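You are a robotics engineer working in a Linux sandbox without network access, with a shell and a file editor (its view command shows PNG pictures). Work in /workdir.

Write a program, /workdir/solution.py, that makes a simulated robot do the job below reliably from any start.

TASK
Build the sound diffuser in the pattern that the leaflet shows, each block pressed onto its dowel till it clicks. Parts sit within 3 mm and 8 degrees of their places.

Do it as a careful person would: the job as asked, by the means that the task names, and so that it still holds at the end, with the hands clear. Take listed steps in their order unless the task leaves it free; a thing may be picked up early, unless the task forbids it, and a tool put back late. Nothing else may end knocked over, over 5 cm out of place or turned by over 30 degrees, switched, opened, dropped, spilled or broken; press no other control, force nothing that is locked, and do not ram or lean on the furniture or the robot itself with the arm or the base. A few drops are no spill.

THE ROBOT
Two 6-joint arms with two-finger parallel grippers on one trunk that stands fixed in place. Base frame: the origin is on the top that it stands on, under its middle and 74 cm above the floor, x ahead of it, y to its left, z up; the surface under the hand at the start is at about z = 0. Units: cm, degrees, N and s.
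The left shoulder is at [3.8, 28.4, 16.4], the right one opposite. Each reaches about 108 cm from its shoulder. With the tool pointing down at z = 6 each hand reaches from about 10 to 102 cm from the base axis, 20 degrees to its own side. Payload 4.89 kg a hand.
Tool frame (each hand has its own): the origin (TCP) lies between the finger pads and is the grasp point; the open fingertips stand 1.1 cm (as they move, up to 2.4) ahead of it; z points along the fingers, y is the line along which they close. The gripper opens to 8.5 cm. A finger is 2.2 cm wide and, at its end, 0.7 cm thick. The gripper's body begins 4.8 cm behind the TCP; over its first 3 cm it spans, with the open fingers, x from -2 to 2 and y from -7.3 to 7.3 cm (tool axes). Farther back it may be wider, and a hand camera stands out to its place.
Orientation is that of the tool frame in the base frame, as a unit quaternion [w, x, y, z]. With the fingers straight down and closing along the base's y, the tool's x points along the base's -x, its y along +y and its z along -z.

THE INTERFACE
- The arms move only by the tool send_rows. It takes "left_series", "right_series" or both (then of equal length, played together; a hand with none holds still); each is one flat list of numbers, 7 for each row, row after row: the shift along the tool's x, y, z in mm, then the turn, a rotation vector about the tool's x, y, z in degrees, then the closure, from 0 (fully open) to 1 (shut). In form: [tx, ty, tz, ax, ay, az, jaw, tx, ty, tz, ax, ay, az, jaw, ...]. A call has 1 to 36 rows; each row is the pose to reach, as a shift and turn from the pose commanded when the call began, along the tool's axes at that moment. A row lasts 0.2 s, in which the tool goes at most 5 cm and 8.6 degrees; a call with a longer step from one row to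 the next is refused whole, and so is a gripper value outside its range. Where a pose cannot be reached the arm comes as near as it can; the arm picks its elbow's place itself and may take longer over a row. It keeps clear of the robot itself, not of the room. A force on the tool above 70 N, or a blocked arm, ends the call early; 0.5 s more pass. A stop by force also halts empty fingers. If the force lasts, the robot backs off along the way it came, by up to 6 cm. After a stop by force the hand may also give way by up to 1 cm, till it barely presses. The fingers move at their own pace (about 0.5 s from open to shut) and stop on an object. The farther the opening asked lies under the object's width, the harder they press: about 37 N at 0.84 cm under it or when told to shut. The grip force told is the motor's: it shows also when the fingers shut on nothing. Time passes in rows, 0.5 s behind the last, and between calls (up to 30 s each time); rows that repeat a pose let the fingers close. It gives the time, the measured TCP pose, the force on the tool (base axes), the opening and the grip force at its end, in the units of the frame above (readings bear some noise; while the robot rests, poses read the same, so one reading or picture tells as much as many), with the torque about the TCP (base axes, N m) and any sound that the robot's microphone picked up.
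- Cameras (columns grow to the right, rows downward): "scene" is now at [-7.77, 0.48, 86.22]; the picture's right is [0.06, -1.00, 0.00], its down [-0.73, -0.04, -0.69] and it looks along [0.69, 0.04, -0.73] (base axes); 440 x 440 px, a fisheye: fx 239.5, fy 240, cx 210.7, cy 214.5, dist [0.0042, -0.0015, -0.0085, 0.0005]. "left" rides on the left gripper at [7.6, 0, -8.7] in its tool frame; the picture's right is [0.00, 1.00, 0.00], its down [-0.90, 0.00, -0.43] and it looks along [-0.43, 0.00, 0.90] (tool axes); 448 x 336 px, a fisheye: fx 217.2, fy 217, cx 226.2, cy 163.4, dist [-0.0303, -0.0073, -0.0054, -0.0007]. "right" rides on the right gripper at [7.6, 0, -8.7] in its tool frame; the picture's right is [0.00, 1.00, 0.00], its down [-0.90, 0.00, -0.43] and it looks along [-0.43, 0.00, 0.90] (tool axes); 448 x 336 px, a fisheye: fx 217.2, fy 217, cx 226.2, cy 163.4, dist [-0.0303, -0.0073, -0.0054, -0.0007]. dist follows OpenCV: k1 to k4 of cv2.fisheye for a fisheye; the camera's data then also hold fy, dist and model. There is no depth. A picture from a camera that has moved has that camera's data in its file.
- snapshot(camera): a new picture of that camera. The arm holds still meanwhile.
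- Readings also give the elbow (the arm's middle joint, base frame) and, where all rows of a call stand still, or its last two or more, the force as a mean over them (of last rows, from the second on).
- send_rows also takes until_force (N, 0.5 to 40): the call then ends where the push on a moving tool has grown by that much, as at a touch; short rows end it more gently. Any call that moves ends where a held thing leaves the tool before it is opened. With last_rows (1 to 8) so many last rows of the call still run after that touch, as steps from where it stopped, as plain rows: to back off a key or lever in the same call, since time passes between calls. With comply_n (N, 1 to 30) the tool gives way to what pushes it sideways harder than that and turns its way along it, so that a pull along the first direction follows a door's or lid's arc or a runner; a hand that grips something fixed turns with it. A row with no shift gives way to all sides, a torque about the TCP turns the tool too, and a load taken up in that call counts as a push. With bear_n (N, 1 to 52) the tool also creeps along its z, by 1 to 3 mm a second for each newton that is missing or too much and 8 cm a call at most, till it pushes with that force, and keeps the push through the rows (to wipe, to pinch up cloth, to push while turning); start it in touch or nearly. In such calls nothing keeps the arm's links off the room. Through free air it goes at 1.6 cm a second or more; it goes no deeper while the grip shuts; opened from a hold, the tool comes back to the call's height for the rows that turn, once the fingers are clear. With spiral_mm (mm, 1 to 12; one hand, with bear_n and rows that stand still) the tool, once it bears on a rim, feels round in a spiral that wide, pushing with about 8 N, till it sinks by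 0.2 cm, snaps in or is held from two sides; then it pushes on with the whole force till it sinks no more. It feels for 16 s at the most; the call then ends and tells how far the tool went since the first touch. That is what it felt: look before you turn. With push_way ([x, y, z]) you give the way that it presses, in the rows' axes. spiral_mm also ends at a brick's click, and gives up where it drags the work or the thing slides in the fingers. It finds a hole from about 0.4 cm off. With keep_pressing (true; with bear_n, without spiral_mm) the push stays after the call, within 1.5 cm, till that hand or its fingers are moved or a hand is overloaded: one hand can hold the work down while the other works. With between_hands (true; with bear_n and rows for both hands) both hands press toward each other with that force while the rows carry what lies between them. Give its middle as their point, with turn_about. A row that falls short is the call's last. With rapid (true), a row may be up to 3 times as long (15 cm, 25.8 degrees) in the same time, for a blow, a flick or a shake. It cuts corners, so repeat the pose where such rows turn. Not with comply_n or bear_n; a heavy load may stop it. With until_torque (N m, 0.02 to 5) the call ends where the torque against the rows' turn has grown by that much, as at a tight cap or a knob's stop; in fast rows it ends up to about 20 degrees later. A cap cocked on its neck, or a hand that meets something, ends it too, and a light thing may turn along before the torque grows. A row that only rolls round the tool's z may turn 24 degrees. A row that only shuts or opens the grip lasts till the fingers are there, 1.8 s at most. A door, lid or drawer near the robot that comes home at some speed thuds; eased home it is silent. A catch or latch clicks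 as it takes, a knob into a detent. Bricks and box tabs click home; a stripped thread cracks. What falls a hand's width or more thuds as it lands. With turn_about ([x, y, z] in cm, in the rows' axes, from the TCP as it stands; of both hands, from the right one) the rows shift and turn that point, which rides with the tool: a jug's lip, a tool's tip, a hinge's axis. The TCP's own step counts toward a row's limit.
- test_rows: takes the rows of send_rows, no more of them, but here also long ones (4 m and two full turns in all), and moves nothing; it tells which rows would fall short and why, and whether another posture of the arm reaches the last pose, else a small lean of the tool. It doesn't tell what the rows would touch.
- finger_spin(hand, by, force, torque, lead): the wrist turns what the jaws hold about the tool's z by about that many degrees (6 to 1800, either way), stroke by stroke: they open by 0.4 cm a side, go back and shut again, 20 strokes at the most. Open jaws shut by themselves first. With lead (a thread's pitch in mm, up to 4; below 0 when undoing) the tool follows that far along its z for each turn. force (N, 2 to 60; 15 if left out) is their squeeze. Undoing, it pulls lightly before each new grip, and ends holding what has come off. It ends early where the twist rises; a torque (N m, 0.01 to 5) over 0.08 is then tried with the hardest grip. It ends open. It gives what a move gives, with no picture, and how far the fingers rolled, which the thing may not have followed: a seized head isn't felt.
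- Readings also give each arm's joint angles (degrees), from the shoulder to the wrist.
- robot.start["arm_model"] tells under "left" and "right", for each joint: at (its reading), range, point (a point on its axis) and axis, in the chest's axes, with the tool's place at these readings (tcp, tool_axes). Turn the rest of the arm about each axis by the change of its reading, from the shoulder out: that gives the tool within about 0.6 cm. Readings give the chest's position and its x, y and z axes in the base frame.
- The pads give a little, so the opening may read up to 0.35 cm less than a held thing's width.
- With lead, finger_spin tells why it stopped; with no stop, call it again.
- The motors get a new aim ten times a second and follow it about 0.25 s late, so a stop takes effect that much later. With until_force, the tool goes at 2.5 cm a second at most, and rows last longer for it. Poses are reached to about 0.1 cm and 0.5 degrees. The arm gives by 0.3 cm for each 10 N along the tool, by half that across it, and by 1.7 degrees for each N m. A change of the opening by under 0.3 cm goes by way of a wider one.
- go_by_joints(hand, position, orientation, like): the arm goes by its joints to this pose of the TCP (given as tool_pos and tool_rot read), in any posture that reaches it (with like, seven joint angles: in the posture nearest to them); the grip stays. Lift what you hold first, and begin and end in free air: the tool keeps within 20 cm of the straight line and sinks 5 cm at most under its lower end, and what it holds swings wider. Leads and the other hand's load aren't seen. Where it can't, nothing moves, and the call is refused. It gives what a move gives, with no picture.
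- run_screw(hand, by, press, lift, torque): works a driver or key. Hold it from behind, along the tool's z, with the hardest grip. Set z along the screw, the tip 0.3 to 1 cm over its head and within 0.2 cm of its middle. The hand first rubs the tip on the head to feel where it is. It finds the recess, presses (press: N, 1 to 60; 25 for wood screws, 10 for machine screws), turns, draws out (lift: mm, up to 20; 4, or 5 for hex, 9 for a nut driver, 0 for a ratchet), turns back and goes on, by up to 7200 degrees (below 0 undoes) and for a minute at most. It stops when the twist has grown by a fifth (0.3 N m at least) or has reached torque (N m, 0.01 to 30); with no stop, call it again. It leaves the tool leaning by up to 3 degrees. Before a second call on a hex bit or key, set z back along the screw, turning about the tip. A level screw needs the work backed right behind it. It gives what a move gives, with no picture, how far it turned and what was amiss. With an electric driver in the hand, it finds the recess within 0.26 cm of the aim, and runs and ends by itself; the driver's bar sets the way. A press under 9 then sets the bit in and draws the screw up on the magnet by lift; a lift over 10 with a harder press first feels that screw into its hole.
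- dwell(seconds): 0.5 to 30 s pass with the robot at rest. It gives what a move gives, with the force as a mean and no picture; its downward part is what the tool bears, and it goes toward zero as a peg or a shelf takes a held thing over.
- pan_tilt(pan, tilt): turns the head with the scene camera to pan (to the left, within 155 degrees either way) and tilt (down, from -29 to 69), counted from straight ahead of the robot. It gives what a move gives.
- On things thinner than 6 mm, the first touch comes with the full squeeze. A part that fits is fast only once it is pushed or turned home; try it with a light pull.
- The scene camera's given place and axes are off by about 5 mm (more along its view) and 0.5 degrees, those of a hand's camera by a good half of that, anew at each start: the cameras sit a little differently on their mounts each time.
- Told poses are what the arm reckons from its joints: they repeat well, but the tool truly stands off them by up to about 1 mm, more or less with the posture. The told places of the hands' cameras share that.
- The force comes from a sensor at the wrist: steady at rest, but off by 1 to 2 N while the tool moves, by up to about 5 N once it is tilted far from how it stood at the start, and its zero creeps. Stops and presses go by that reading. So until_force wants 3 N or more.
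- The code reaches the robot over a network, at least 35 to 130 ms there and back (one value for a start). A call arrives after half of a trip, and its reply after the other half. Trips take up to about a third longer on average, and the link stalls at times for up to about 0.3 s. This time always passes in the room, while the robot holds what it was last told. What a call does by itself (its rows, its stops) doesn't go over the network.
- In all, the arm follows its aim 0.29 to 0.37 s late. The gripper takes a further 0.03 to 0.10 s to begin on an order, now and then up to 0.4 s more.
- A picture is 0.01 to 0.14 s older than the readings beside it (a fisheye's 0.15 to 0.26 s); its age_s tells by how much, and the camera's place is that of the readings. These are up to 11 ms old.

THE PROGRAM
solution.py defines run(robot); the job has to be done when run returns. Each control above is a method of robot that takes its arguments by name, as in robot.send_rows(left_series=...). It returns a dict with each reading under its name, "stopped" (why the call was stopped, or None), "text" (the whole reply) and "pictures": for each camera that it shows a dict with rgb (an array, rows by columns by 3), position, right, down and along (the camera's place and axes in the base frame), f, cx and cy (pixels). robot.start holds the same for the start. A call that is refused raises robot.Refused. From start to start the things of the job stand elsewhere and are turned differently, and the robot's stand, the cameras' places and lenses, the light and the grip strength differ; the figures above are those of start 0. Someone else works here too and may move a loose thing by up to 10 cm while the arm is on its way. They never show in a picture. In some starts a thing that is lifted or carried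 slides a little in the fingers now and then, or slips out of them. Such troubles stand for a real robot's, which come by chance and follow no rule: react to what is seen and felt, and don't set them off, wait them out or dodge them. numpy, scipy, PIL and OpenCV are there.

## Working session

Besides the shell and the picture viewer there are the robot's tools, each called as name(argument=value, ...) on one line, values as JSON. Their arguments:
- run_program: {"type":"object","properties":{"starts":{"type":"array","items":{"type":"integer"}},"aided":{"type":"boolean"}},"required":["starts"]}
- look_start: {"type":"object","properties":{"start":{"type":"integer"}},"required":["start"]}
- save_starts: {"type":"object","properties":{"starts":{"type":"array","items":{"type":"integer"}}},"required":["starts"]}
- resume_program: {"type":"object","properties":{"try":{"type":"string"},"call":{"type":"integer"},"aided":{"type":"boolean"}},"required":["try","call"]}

Start 0 reads:
t: 0.0
left_tool_pos: [52.07, 20.78, 29.51]
left_tool_rot: [0.0, 0.001, 1.0, -0.001]
left_ft_force: [0.0, 0.0, 0.0]
left_ft_torque: [0.0, 0.0, 0.0]
left_grip_width: 8.51
left_grip_force: 0.1
left_joint angles: [9.3, 0.0, 0.0, 97.6, 97.7, 89.9, 9.3]
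left_elbow: [5.9, 41.31, 58.9]
right_tool_pos: [58.73, -33.04, 29.43]
right_tool_rot: [0.0, 0.0, 1.0, -0.001]
right_ft_force: [0.0, 0.0, 0.0]
right_ft_torque: [0.0, 0.0, 0.0]
right_grip_width: 8.51
right_grip_force: 0.2
right_joint angles: [-4.8, 4.0, 0.0, 93.5, 97.5, 90.1, -4.8]
right_elbow: [9.0, -41.6, 58.81]
chest position: [0.0, -0.01, 16.4]
chest axes: [[1.0, -0.0004, 0.0], [0.0004, 1.0, 0.0], [0.0, 0.0, 1.0]]
head pan, tilt: [3.3, 46.6]
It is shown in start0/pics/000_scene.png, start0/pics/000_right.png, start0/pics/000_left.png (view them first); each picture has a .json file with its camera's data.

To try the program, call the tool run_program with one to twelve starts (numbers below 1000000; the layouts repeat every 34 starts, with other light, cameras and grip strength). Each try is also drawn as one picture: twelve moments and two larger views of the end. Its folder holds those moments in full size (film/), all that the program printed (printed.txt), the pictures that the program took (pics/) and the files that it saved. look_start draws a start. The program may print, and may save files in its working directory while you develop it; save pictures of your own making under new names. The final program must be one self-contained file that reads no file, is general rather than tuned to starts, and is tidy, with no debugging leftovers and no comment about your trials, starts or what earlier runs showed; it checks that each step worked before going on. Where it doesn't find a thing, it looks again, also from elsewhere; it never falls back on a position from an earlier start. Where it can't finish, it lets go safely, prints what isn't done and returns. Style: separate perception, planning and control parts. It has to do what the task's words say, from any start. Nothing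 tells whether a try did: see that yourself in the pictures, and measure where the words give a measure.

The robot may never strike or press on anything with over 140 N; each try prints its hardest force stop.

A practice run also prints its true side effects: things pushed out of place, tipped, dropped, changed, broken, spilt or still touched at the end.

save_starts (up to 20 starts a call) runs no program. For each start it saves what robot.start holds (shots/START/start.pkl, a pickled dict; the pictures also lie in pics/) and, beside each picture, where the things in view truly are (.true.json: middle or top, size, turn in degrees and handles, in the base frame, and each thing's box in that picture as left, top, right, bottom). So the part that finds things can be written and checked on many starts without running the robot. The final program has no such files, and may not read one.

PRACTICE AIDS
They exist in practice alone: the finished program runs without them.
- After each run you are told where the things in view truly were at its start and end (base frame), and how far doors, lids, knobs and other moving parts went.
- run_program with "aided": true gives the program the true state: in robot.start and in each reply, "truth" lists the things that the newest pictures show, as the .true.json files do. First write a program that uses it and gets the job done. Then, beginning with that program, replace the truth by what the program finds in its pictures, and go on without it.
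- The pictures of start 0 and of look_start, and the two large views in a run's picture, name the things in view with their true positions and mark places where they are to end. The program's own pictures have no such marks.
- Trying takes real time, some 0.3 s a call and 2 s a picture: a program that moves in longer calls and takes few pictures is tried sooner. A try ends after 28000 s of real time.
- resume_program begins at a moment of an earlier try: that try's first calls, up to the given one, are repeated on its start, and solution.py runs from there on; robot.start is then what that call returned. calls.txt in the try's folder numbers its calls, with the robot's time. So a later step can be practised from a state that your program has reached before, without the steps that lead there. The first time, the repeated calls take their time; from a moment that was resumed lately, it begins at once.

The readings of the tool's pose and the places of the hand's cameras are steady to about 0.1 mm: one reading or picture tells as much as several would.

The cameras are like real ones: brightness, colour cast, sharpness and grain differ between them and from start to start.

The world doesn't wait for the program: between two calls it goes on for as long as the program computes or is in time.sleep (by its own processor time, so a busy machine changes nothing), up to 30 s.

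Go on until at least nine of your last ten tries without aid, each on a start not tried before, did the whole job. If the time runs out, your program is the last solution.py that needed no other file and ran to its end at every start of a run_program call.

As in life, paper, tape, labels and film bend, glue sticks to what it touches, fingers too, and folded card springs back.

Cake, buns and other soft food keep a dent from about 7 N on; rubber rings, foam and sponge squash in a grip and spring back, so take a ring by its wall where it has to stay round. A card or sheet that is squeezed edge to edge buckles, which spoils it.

```bash
cd /workdir; ls -laR . | head -50; cat start0/pics/*.json; nproc; free -g; python3 -V; pip list 2>/dev/null
```

```text
.:
total 16
drwxr-xr-x  4 agent agent 4096 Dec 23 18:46 .
drwxr-xr-x 22 root  root  4096 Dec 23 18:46 ..
drwxr-xr-x  2 agent agent 4096 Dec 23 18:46 pics
drwxr-xr-x  3 agent agent 4096 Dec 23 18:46 start0

./pics:
total 8
drwxr-xr-x 2 agent agent 4096 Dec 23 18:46 .
drwxr-xr-x 4 agent agent 4096 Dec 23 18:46 ..

./start0:
total 12
drwxr-xr-x 3 agent agent 4096 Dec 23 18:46 .
drwxr-xr-x 4 agent agent 4096 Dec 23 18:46 ..
drwxr-xr-x 2 agent agent 4096 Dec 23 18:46 pics

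./start0/pics:
total 820
drwxr-xr-x 2 agent agent   4096 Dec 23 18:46 .
drwxr-xr-x 3 agent agent   4096 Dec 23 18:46 ..
-rw-r--r-- 1 agent agent    273 Jan  1  1970 000_left.json
-rw-r--r-- 1 agent agent 254273 Jan  1  1970 000_left.png
-rw-r--r-- 1 agent agent    274 Jan  1  1970 000_right.json
-rw-r--r-- 1 agent agent 208620 Jan  1  1970 000_right.png
-rw-r--r-- 1 agent agent    271 Jan  1  1970 000_scene.json
-rw-r--r-- 1 agent agent 349489 Jan  1  1970 000_scene.png
{"position": [44.47, 20.76, 38.16], "right": [0.0011, 1.0, -0.0011], "down": [0.9031, -0.0005, 0.4295], "along": [0.4295, -0.0014, -0.9031], "f": 217.2, "cx": 226.2, "cy": 163.4, "fy": 217.0, "dist": [-0.0303, -0.0073, -0.0054, -0.0007], "model": "fisheye", "age_s": 0.178}{"position": [51.12, -32.95, 38.01], "right": [-0.0004, 1.0, -0.0004], "down": [0.9035, 0.0006, 0.4286], "along": [0.4286, -0.0002, -0.9035], "f": 217.2, "cx": 226.2, "cy": 163.4, "fy": 217.0, "dist": [-0.0303, -0.0073, -0.0054, -0.0007], "model": "fisheye", "age_s": 0.182}{"position": [-7.77, 0.48, 86.22], "right": [0.0569, -0.9984, 0.0], "down": [-0.7256, -0.0414, -0.6868], "along": [0.6857, 0.0391, -0.7268], "f": 239.5, "cx": 210.7, "cy": 214.5, "fy": 240.0, "dist": [0.0042, -0.0015, -0.0085, 0.0005], "model": "fisheye", "age_s": 0.232}2
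               total        used        free      shared  buff/cache   available
Mem:               3           0           3           0           0           3
Swap:              0           0           0
Python 3.13.15
```

View /workdir/start0/pics/000_scene.png

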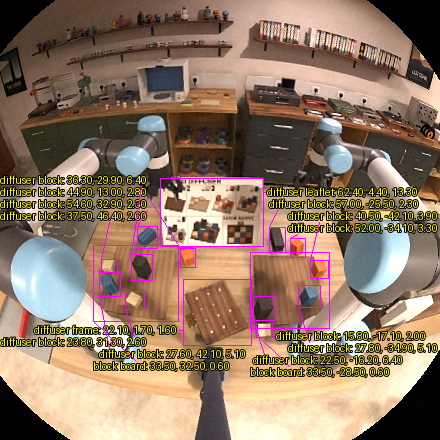

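View /workdir/start0/pics/000_right.png

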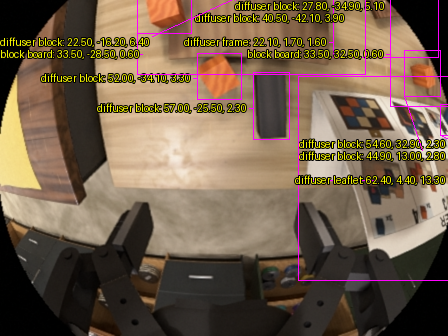

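View /workdir/start0/pics/000_left.png

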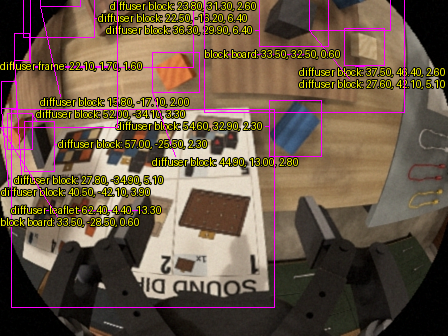

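save_starts(starts=[0,1,2,3,4,5,6,7,8,9,10,11,12,13,14,15,16,17,18,19])

```text
shots/0: start.pkl, pics/000_scene.true.json, pics/000_right.true.json, pics/000_left.true.json
shots/1: start.pkl, pics/000_scene.true.json, pics/000_right.true.json, pics/000_left.true.json
shots/2: start.pkl, pics/000_scene.true.json, pics/000_right.true.json, pics/000_left.true.json
shots/3: start.pkl, pics/000_scene.true.json, pics/000_right.true.json, pics/000_left.true.json
shots/4: start.pkl, pics/000_scene.true.json, pics/000_right.true.json, pics/000_left.true.json
shots/5: start.pkl, pics/000_scene.true.json, pics/000_right.true.json, pics/000_left.true.json
shots/6: start.pkl, pics/000_scene.true.json, pics/000_right.true.json, pics/000_left.true.json
shots/7: start.pkl, pics/000_scene.true.json, pics/000_right.true.json, pics/000_left.true.json
shots/8: start.pkl, pics/000_scene.true.json, pics/000_right.true.json, pics/000_left.true.json
shots/9: start.pkl, pics/000_scene.true.json, pics/000_right.true.json, pics/000_left.true.json
shots/10: start.pkl, pics/000_scene.true.json, pics/000_right.true.json, pics/000_left.true.json
shots/11: start.pkl, pics/000_scene.true.json, pics/000_right.true.json, pics/000_left.true.json
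shots/12: start.pkl, pics/000_scene.true.json, pics/000_right.true.json, pics/000_left.true.json
shots/13: start.pkl, pics/000_scene.true.json, pics/000_right.true.json, pics/000_left.true.json
shots/14: start.pkl, pics/000_scene.true.json, pics/000_right.true.json, pics/000_left.true.json
shots/15: start.pkl, pics/000_scene.true.json, pics/000_right.true.json, pics/000_left.true.json
shots/16: start.pkl, pics/000_scene.true.json, pics/000_right.true.json, pics/000_left.true.json
shots/17: start.pkl, pics/000_scene.true.json, pics/000_right.true.json, pics/000_left.true.json
shots/18: start.pkl, pics/000_scene.true.json, pics/000_right.true.json, pics/000_left.true.json
shots/19: start.pkl, pics/000_scene.true.json, pics/000_right.true.json, pics/000_left.true.json
```

save_starts(starts=[20,21,22,23,24,25,26,27,28,29,30,31,32,33,34,35,36,37,38,39])

```text
shots/20: start.pkl, pics/000_scene.true.json, pics/000_right.true.json, pics/000_left.true.json
shots/21: start.pkl, pics/000_scene.true.json, pics/000_right.true.json, pics/000_left.true.json
shots/22: start.pkl, pics/000_scene.true.json, pics/000_right.true.json, pics/000_left.true.json
shots/23: start.pkl, pics/000_scene.true.json, pics/000_right.true.json, pics/000_left.true.json
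shots/24: start.pkl, pics/000_scene.true.json, pics/000_right.true.json, pics/000_left.true.json
shots/25: start.pkl, pics/000_scene.true.json, pics/000_right.true.json, pics/000_left.true.json
shots/26: start.pkl, pics/000_scene.true.json, pics/000_right.true.json, pics/000_left.true.json
shots/27: start.pkl, pics/000_scene.true.json, pics/000_right.true.json, pics/000_left.true.json
shots/28: start.pkl, pics/000_scene.true.json, pics/000_right.true.json, pics/000_left.true.json
shots/29: start.pkl, pics/000_scene.true.json, pics/000_right.true.json, pics/000_left.true.json
shots/30: start.pkl, pics/000_scene.true.json, pics/000_right.true.json, pics/000_left.true.json
shots/31: start.pkl, pics/000_scene.true.json, pics/000_right.true.json, pics/000_left.true.json
shots/32: start.pkl, pics/000_scene.true.json, pics/000_right.true.json, pics/000_left.true.json
shots/33: start.pkl, pics/000_scene.true.json, pics/000_right.true.json, pics/000_left.true.json
shots/34: start.pkl, pics/000_scene.true.json, pics/000_right.true.json, pics/000_left.true.json
shots/35: start.pkl, pics/000_scene.true.json, pics/000_right.true.json, pics/000_left.true.json
shots/36: start.pkl, pics/000_scene.true.json, pics/000_right.true.json, pics/000_left.true.json
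shots/37: start.pkl, pics/000_scene.true.json, pics/000_right.true.json, pics/000_left.true.json
shots/38: start.pkl, pics/000_scene.true.json, pics/000_right.true.json, pics/000_left.true.json
shots/39: start.pkl, pics/000_scene.true.json, pics/000_right.true.json, pics/000_left.true.json
```

```bash
cd /workdir; ls -la shots/0 shots/0/pics; cat shots/0/pics/000_scene.true.json; python3 -c "
import pickle
d=pickle.load(open('shots/0/start.pkl','rb'))
for k,v in d.items():
    if k=='pictures':
        for c,p in v.items(): print(c,{a:(b if a!='rgb' else b.shape) for a,b in p.items()})
    else: print(k,':',v)
import numpy,scipy,cv2,PIL
print(numpy.__version__,scipy.__version__,cv2.__version__,PIL.__version__)
"; python3 -c "import matplotlib"; python3 -c "import torch"; python3 -c "import numba"; which gcc g++
```

```text
shots/0:
total 1468
drwxr-xr-x  3 agent agent    4096 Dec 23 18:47 .
drwxr-xr-x 42 agent agent    4096 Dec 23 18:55 ..
drwxr-xr-x  2 agent agent    4096 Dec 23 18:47 pics
-rw-r--r--  1 agent agent 1488966 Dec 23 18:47 start.pkl

shots/0/pics:
total 804
drwxr-xr-x 2 agent agent   4096 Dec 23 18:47 .
drwxr-xr-x 3 agent agent   4096 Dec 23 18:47 ..
-rw-r--r-- 1 agent agent    273 Jan  1  1970 000_left.json
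-rw-r--r-- 1 agent agent 240930 Jan  1  1970 000_left.png
-rw-r--r-- 1 agent agent   2611 Jan  1  1970 000_left.true.json
-rw-r--r-- 1 agent agent    274 Jan  1  1970 000_right.json
-rw-r--r-- 1 agent agent 197688 Jan  1  1970 000_right.png
-rw-r--r-- 1 agent agent   2486 Jan  1  1970 000_right.true.json
-rw-r--r-- 1 agent agent    271 Jan  1  1970 000_scene.json
-rw-r--r-- 1 agent agent 344181 Jan  1  1970 000_scene.png
-rw-r--r-- 1 agent agent   2639 Jan  1  1970 000_scene.true.json
{"time_s": 0.0, "things": [{"name": "diffuser frame", "centre": [22.1, 1.7, 1.6], "size": [21.2, 19.6, 3.2], "yaw": 27.0, "tilt": 0, "foot_top_z": [0.0, 3.2], "box": [183, 279, 251, 345]}, {"name": "diffuser block", "centre": [37.5, 46.4, 2.6], "size": [4.5, 4.5, 3.0], "yaw": -179.0, "tilt": 0, "foot_top_z": [1.1, 4.1], "box": [101, 259, 117, 272]}, {"name": "diffuser block", "centre": [15.8, -17.1, 2.0], "size": [4.5, 4.5, 3.0], "yaw": -178.0, "tilt": 16, "foot_top_z": [0.0, 4.1], "box": [256, 323, 272, 337]}, {"name": "diffuser block", "centre": [23.8, 31.3, 2.6], "size": [4.5, 4.5, 3.0], "yaw": -21.0, "tilt": 0, "foot_top_z": [1.1, 4.1], "box": [125, 291, 144, 309]}, {"name": "diffuser block", "centre": [52.0, -34.1, 3.3], "size": [4.5, 4.5, 5.5], "yaw": -149.0, "tilt": 18, "foot_top_z": [0.0, 6.6], "box": [290, 238, 305, 257]}, {"name": "diffuser block", "centre": [27.6, 42.1, 5.1], "size": [4.5, 4.5, 8.0], "yaw": 37.0, "tilt": 0, "foot_top_z": [1.1, 9.1], "box": [99, 272, 120, 296]}, {"name": "diffuser block", "centre": [27.8, -34.9, 5.1], "size": [4.5, 4.5, 8.0], "yaw": -77.0, "tilt": 0, "foot_top_z": [1.1, 9.1], "box": [298, 285, 320, 307]}, {"name": "diffuser block", "centre": [54.6, 32.9, 2.3], "size": [4.5, 4.5, 8.0], "yaw": -35.0, "tilt": 90, "foot_top_z": [0.0, 4.5], "box": [137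, 226, 157, 248]}, {"name": "diffuser block", "centre": [40.5, -42.1, 3.9], "size": [4.5, 4.5, 5.5], "yaw": 12.0, "tilt": 0, "foot_top_z": [1.1, 6.6], "box": [310, 260, 328, 278]}, {"name": "diffuser block", "centre": [44.9, 13.0, 2.8], "size": [4.5, 4.5, 5.5], "yaw": -154.0, "tilt": 0, "foot_top_z": [0.0, 5.5], "box": [180, 248, 195, 267]}, {"name": "diffuser block", "centre": [22.5, -16.2, 6.4], "size": [4.5, 4.5, 10.5], "yaw": 105.0, "tilt": 0, "foot_top_z": [1.1, 11.6], "box": [253, 296, 275, 320]}, {"name": "diffuser block", "centre": [36.3, 29.9, 6.4], "size": [4.5, 4.5, 10.5], "yaw": -14.0, "tilt": 0, "foot_top_z": [1.1, 11.6], "box": [131, 254, 152, 280]}, {"name": "diffuser block", "centre": [57.0, -25.5, 2.3], "size": [4.5, 4.5, 10.5], "yaw": -85.0, "tilt": 90, "foot_top_z": [0.0, 4.5], "box": [269, 227, 285, 252]}, {"name": "diffuser leaflet", "centre": [62.4, 4.4, 13.3], "size": [42.0, 19.3, 26.5], "yaw": -87.0, "tilt": 0, "foot_top_z": [0.0, 26.5], "box": [160, 178, 263, 246]}, {"name": "block board", "centre": [33.5, 32.5, 0.6], "size": [28.0, 31.0, 1.1], "yaw": -90.0, "tilt": 0, "foot_top_z": [0.0, 1.1], "box": [93, 245, 178, 321]}, {"name": "block board", "centre": [33.5, -28.5, 0.6], "size": [28.0, 31.0, 1.1], "yaw": -90.0, "tilt": 0, "foot_top_z": [0.0, 1.1], "box": [250, 252, 329, 328]}]}stopped : None
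text : t: 0.0
left_tool_pos: [52.07, 20.78, 29.51]
left_tool_rot: [0.0, 0.001, 1.0, -0.001]
left_ft_force: [0.0, 0.0, 0.0]
left_ft_torque: [0.0, 0.0, 0.0]
left_grip_width: 8.51
left_grip_force: 0.1
left_joint angles: [9.3, 0.0, 0.0, 97.6, 97.7, 89.9, 9.3]
left_elbow: [5.9, 41.31, 58.9]
right_tool_pos: [58.73, -33.04, 29.43]
right_tool_rot: [0.0, 0.0, 1.0, -0.001]
right_ft_force: [0.0, 0.0, 0.0]
right_ft_torque: [0.0, 0.0, 0.0]
right_grip_width: 8.51
right_grip_force: 0.2
right_joint angles: [-4.8, 4.0, 0.0, 93.5, 97.5, 90.1, -4.8]
right_elbow: [9.0, -41.6, 58.81]
chest position: [0.0, -0.01, 16.4]
chest axes: [[1.0, -0.0004, 0.0], [0.0004, 1.0, 0.0], [0.0, 0.0, 1.0]]
head pan, tilt: [3.3, 46.6]
t : 0.0
left_tool_pos : [52.07, 20.78, 29.51]
left_tool_rot : [0.0, 0.001, 1.0, -0.001]
left_ft_force : [0.0, 0.0, 0.0]
left_ft_torque : [0.0, 0.0, 0.0]
left_grip_width : 8.51
left_grip_force : 0.1
left_joint angles : [9.3, 0.0, 0.0, 97.6, 97.7, 89.9, 9.3]
left_elbow : [5.9, 41.31, 58.9]
right_tool_pos : [58.73, -33.04, 29.43]
right_tool_rot : [0.0, 0.0, 1.0, -0.001]
right_ft_force : [0.0, 0.0, 0.0]
right_ft_torque : [0.0, 0.0, 0.0]
right_grip_width : 8.51
right_grip_force : 0.2
right_joint angles : [-4.8, 4.0, 0.0, 93.5, 97.5, 90.1, -4.8]
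right_elbow : [9.0, -41.6, 58.81]
chest position : [0.0, -0.01, 16.4]
chest axes : [[1.0, -0.0004, 0.0], [0.0004, 1.0, 0.0], [0.0, 0.0, 1.0]]
head pan, tilt : [3.3, 46.6]
scene {'position': array([-7.77,  0.48, 86.22]), 'right': array([ 0.0569, -0.9984,  0.    ]), 'down': array([-0.7256, -0.0414, -0.6868]), 'along': array([ 0.6857,  0.0391, -0.7268]), 'f': 239.5, 'cx': 210.7, 'cy': 214.5, 'fy': 240.0, 'dist': array([ 0.0042, -0.0015, -0.0085,  0.0005]), 'model': 'fisheye', 'age_s': 0.232, 'rgb': (440, 440, 3)}
right {'position': array([ 51.12, -32.95,  38.01]), 'right': array([-4.e-04,  1.e+00, -4.e-04]), 'down': array([9.035e-01, 6.000e-04, 4.286e-01]), 'along': array([ 4.286e-01, -2.000e-04, -9.035e-01]), 'f': 217.2, 'cx': 226.2, 'cy': 163.4, 'fy': 217.0, 'dist': array([-0.0303, -0.0073, -0.0054, -0.0007]), 'model': 'fisheye', 'age_s': 0.182, 'rgb': (336, 448, 3)}
left {'position': array([44.47, 20.76, 38.16]), 'right': array([ 0.0011,  1.    , -0.0011]), 'down': array([ 9.031e-01, -5.000e-04,  4.295e-01]), 'along': array([ 0.4295, -0.0014, -0.9031]), 'f': 217.2, 'cx': 226.2, 'cy': 163.4, 'fy': 217.0, 'dist': array([-0.0303, -0.0073, -0.0054, -0.0007]), 'model': 'fisheye', 'age_s': 0.178, 'rgb': (336, 448, 3)}
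arm_model : {'left': {'at': [9.35, 0.04, 0.0, 97.58, 97.66, 89.9, 9.27], 'range': [[-170.0, 170.0], [-95.0, 112.0], [0.0, 0.0], [2.0, 164.0], [-66.0, 273.0], [-170.0, 170.0], [-175.0, 175.0]], 'point': [[6.0, 42.0, 0.0], [3.76, 28.38, 0.0], [3.76, 28.38, 0.0], [5.91, 41.3, 42.5], [44.25, 34.99, 37.31], [42.19, 22.46, 37.31], [52.06, 20.82, 27.31]], 'axis': [[0.0, 0.0, -1.0], [0.1624, 0.9867, 0.0], [0.0, 0.0, 0.0], [0.1624, 0.9867, 0.0], [-0.1624, -0.9867, 0.0], [0.9867, -0.1624, 0.0007], [-0.0004, 0.0019, 1.0]], 'slides': [False, False, False, False, False, False, False], 'tcp': [52.07, 20.79, 13.11], 'tool_axes': [[-1.0, 0.0014, -0.0004], [0.0014, 1.0, -0.0019], [0.0004, -0.0019, -1.0]]}, 'right': {'at': [-4.79, 4.02, 0.0, 93.53, 97.52, 90.08, -4.79], 'range': [[-170.0, 170.0], [-95.0, 112.0], [0.0, 0.0], [2.0, 164.0], [-66.0, 273.0], [-170.0, 170.0], [-175.0, 175.0]], 'point': [[6.0, -42.0, 0.0], [7.15, -28.25, 0.0], [7.15, -28.25, 0.0], [9.03, -41.55, 42.4], [47.75, -44.79, 37.25], [48.81, -32.14, 37.25], [58.77, -32.99, 27.24]], 'axis': [[0.0, 0.0, 1.0], [0.0834, 0.9965, 0.0], [0.0, 0.0, 0.0], [0.0834, 0.9965, 0.0], [-0.0834, -0.9965, 0.0], [-0.9965, 0.0834, 0.0005], [-0.0007, -0.0014, -1.0]], 'slides': [False, False, False, False, False, False, False], 'tcp': [58.76, -33.0, 13.04], 'tool_axes': [[-1.0, 0.0, 0.0007], [0.0, 1.0, -0.0014], [-0.0007, -0.0014, -1.0]]}}
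2.3.5 1.16.1 4.12.0 12.3.0Traceback (most recent call last):
  File "<string>", line 1, in <module>
    import matplotlib
ModuleNotFoundError: No module named 'matplotlib'
Traceback (most recent call last):
  File "<string>", line 1, in <module>
    import torch
ModuleNotFoundError: No module named 'torch'
Traceback (most recent call last):
  File "<string>", line 1, in <module>
    import numba
ModuleNotFoundError: No module named 'numba'
which: no gcc in (/usr/local/sbin:/usr/local/bin:/usr/sbin:/usr/bin:/sbin:/bin)
which: no g++ in (/usr/local/sbin:/usr/local/bin:/usr/sbin:/usr/bin:/sbin:/bin)
```

```bash
cd /workdir; mkdir -p v; cat > tools.py <<'EOF'
import numpy as np, cv2, json, pickle
from PIL import Image
def mont(ims, cols, path, labels=None):
    h=max(i.shape[0] for i in ims); w=max(i.shape[1] for i in ims)
    rows=(len(ims)+cols-1)//cols
    M=np.zeros((rows*h,cols*w,3),np.uint8)
    for k,i in enumerate(ims):
        i=np.ascontiguousarray(i).copy()
        if i.ndim==2: i=np.dstack([i]*3)
        if labels is not None: cv2.putText(i,str(labels[k]),(3,14),0,0.5,(0,255,0),1)
        M[k//cols*h:k//cols*h+i.shape[0],k%cols*w:k%cols*w+i.shape[1]]=i
    Image.fromarray(M).save(path)
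def up(i,s): return cv2.resize(i,None,fx=s,fy=s,interpolation=cv2.INTER_CUBIC)
def start(n): return pickle.load(open(f'/workdir/shots/{n}/start.pkl','rb'))
def truth(n): 
    out=[]
    for c in ('scene','left','right'):
        for t in json.load(open(f'/workdir/shots/{n}/pics/000_{c}.true.json'))['things']:
            if not any(o['name']==t['name'] and o['centre']==t['centre'] for o in out): out.append(t)
    return out
EOF
python3 -c "
from tools import *
mont([up(start(0)['pictures']['scene']['rgb'][160:360,80:340],5)],1,'v/a.png')
mont([up(start(n)['pictures']['scene']['rgb'][150:370,60:370],1.6) for n in range(12)],3,'v/b.png',range(12))
mont([up(start(0)['pictures']['left']['rgb'],3)],1,'v/c.png')
"
```

```text
(no output)
```

View /workdir/v/a.png

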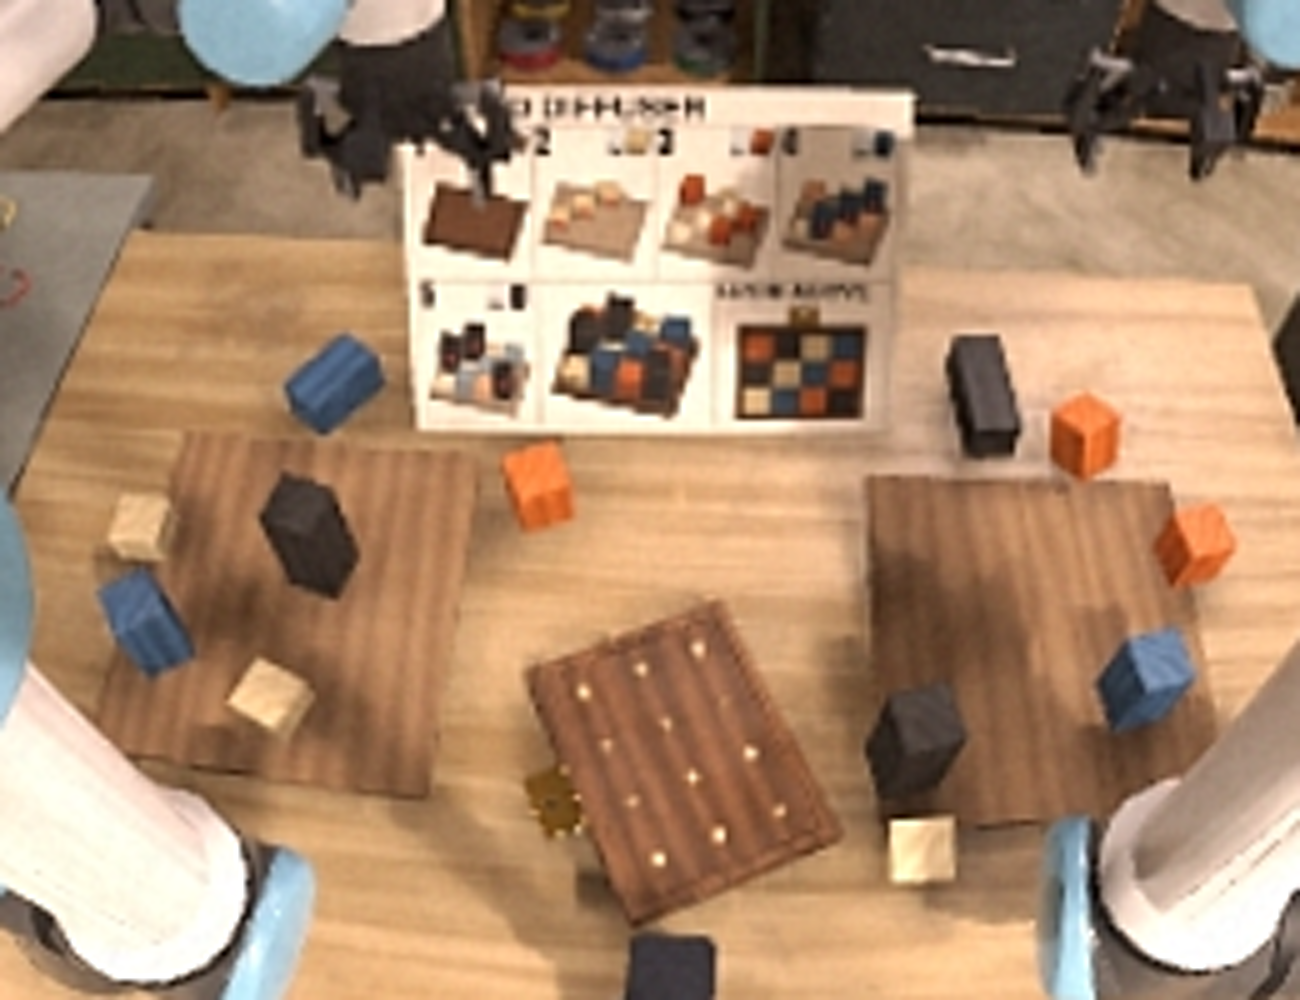

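View /workdir/v/b.png

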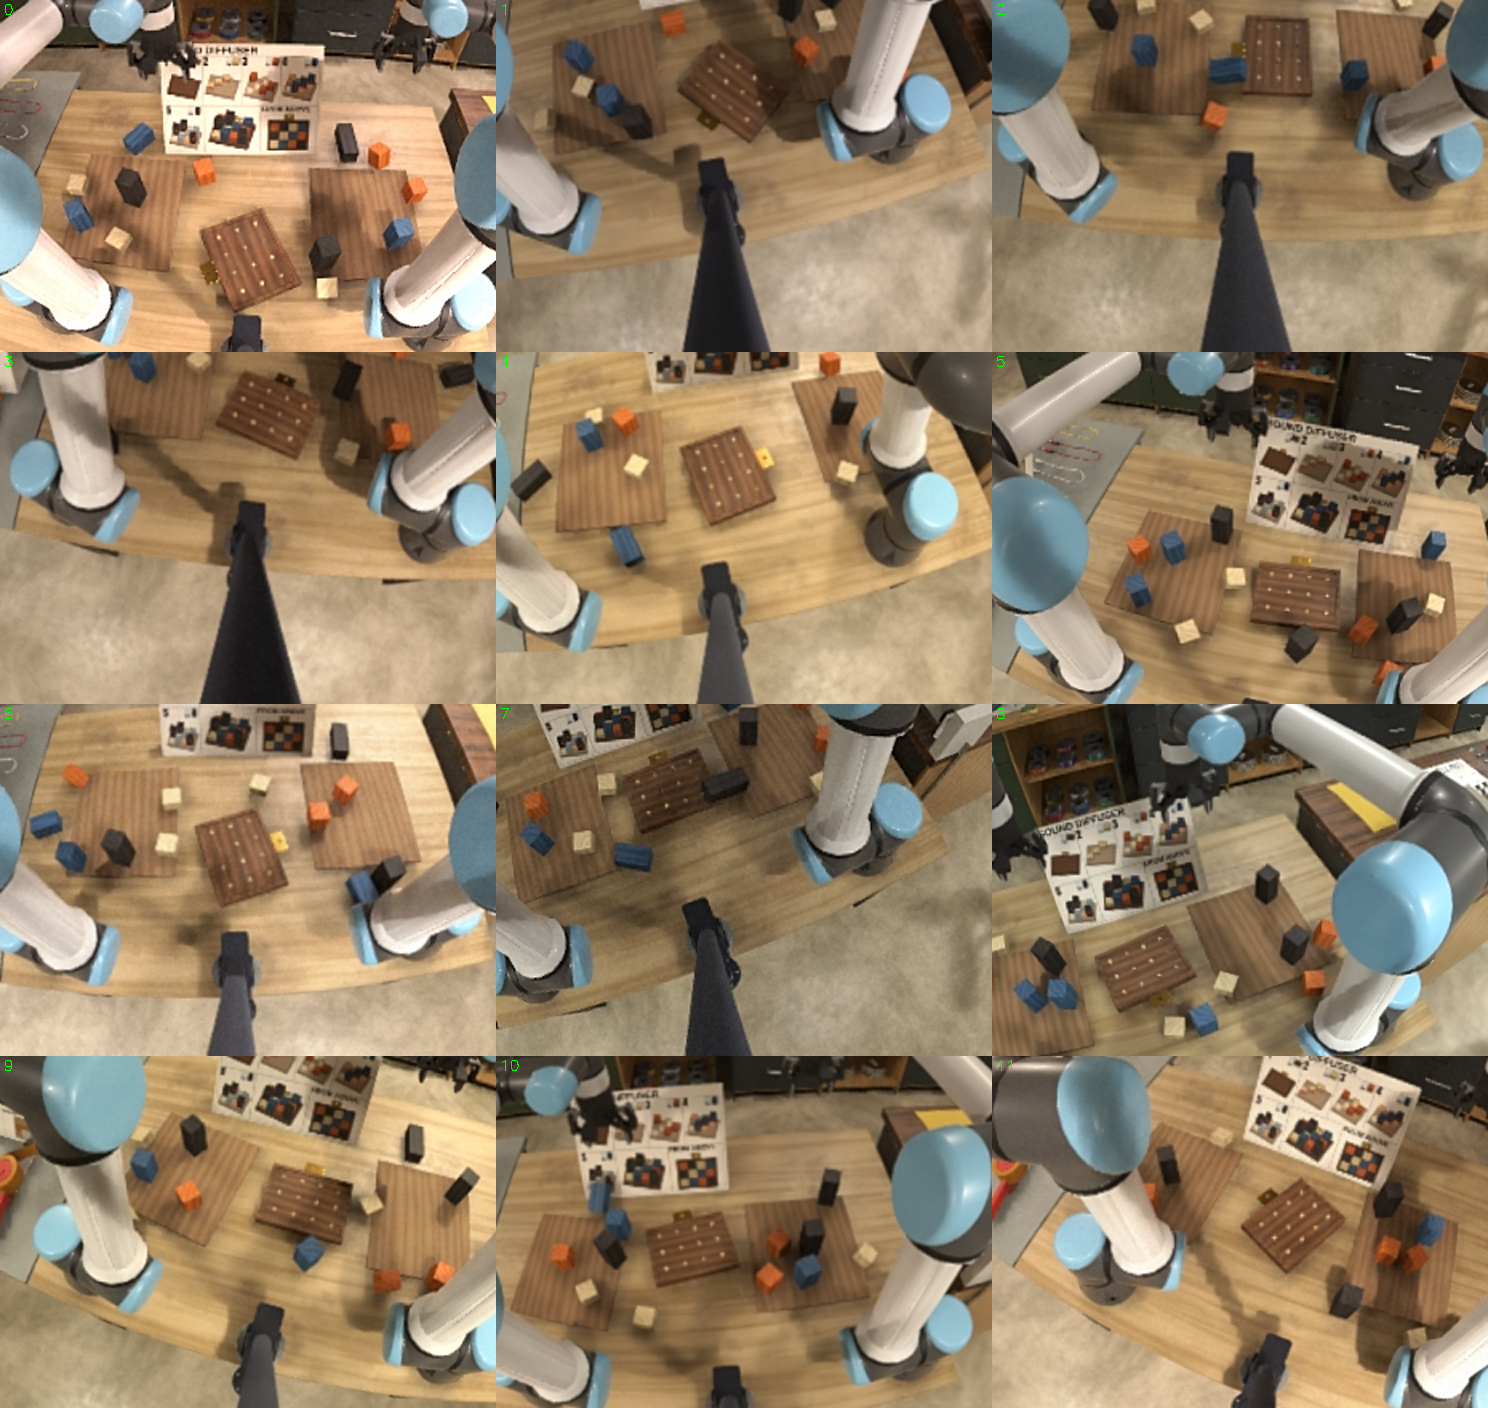

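View /workdir/v/c.png

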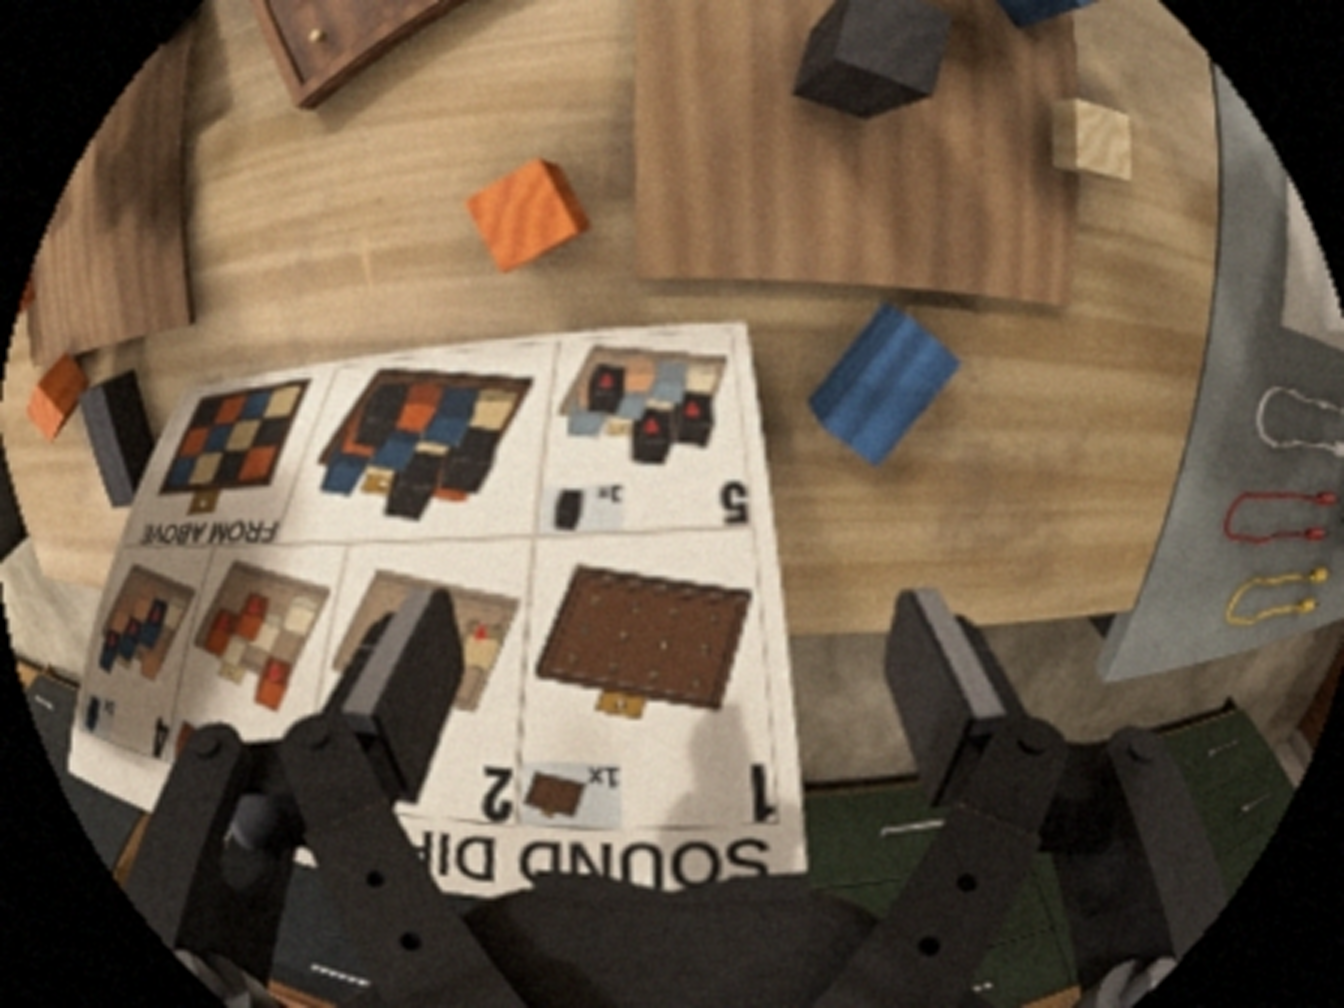

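```bash
cd /workdir; python3 -c "
from tools import *
for n in range(36):
    T=truth(n); s=start(n)
    print('==',n,'head',s['head pan, tilt'],'L',s['left_tool_pos'],'R',s['right_tool_pos'], 'chest',s['chest position'], s['arm_model']['left']['point'][0],s['arm_model']['right']['point'][0])
    for t in T:
        if t['name']!='diffuser block': print('  ',t['name'],t['centre'],t['size'],t['yaw'],t['tilt'])
    B=[t for t in T if t['name']=='diffuser block']
    print('  ',len(B),' '.join('%g@(%.0f,%.0f)%s'%(t['size'][2],t['centre'][0],t['centre'][1],'' if t['tilt']==0 else '/T%d'%t['tilt']) for t in B))
"
```

```text
== 0 head [3.3, 46.6] L [52.07, 20.78, 29.51] R [58.73, -33.04, 29.43] chest [0.0, -0.01, 16.4] [6.0, 42.0, 0.0] [6.0, -42.0, 0.0]
   diffuser frame [22.1, 1.7, 1.6] [21.2, 19.6, 3.2] 27.0 0
   diffuser leaflet [62.4, 4.4, 13.3] [42.0, 19.3, 26.5] -87.0 0
   block board [33.5, 32.5, 0.6] [28.0, 31.0, 1.1] -90.0 0
   block board [33.5, -28.5, 0.6] [28.0, 31.0, 1.1] -90.0 0
   12 3@(38,46) 3@(16,-17)/T16 3@(24,31) 5.5@(52,-34)/T18 8@(28,42) 8@(28,-35) 8@(55,33)/T90 5.5@(40,-42) 5.5@(45,13) 10.5@(22,-16) 10.5@(36,30) 10.5@(57,-26)/T90
== 1 head [-12.7, 68.8] L [55.84, 5.52, 28.04] R [65.32, -28.2, 27.21] chest [-0.0, 0.0, 16.41] [6.0, 42.0, 0.0] [6.0, -42.0, 0.0]
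   diffuser frame [23.7, -7.4, 1.6] [21.2, 19.6, 3.2] 41.0 0
   diffuser leaflet [62.5, -10.6, 13.3] [42.0, 19.3, 26.5] -91.0 0
   block board [33.5, 22.5, 0.6] [28.0, 31.0, 1.1] -90.0 0
   block board [32.9, -38.8, 0.6] [28.0, 31.0, 1.1] -92.0 0
   10 3@(33,27) 3@(38,-35) 3@(27,38)/T19 8@(40,27) 8@(27,20) 5.5@(30,-27) 5.5@(45,2)/T90 10.5@(43,-27) 10.5@(20,14) 10.5@(45,-40)
== 2 head [2.4, 68.8] L [47.43, -2.05, 27.51] R [52.24, -44.6, 32.45] chest [0.03, -0.02, 16.41] [6.0, 42.0, 0.0] [6.0, -42.0, 0.0]
   diffuser frame [34.1, -6.8, 1.6] [21.2, 19.6, 3.2] 0.0 0
   diffuser leaflet [61.4, -9.9, 13.3] [42.0, 19.3, 26.5] -88.0 0
   block board [33.5, -38.5, 0.6] [28.0, 31.0, 1.1] -90.0 0
   block board [33.5, 22.5, 0.6] [28.0, 31.0, 1.1] -90.0 0
   12 3@(48,26) 3@(53,-44) 3@(42,11) 5.5@(15,-56)/T90 8@(32,24) 8@(27,-26) 8@(28,4)/T68 5.5@(31,-50) 5.5@(17,6)/T17 10.5@(20,-37) 10.5@(42,36) 10.5@(45,-52)
== 3 head [6.5, 68.8] L [63.76, 9.1, 28.1] R [58.13, -45.3, 27.69] chest [-0.0, -0.0, 16.41] [6.0, 42.0, 0.0] [6.0, -42.0, 0.0]
   diffuser frame [33.3, -2.5, 1.6] [21.2, 19.6, 3.2] -109.0 0
   diffuser leaflet [67.6, -3.2, 13.3] [42.0, 19.3, 26.5] -90.0 0
   block board [38.5, -33.5, 0.6] [28.0, 31.0, 1.1] -90.0 0
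   block board [38.5, 27.5, 0.6] [28.0, 31.0, 1.1] -90.0 0
   12 3@(56,36) 3@(23,-21) 3@(44,17) 5.5@(57,-36)/T19 8@(40,31) 8@(30,-54)/T90 8@(47,41) 5.5@(28,-33) 5.5@(30,44)/T20 10.5@(40,-20) 10.5@(19,36) 10.5@(51,-55)/T90
== 4 head [-11.4, 61.3] L [55.68, 6.73, 32.49] R [22.28, -78.26, 34.96] chest [0.0, -0.03, 16.41] [6.0, 42.0, 0.0] [6.0, -42.0, 0.0]
   diffuser frame [30.3, -8.2, 1.6] [21.2, 19.6, 3.2] -169.0 0
   film viewer plug [19.7, -78.5, 21.5] [3.6, 4.0, 4.3] 90.0 90Traceback (most recent call last):
  File "<string>", line 7, in <module>
    if t['name']!='diffuser block': print('  ',t['name'],t['centre'],t['size'],t['yaw'],t['tilt'])
                                                                     ~^^^^^^^^
KeyError: 'size'
```

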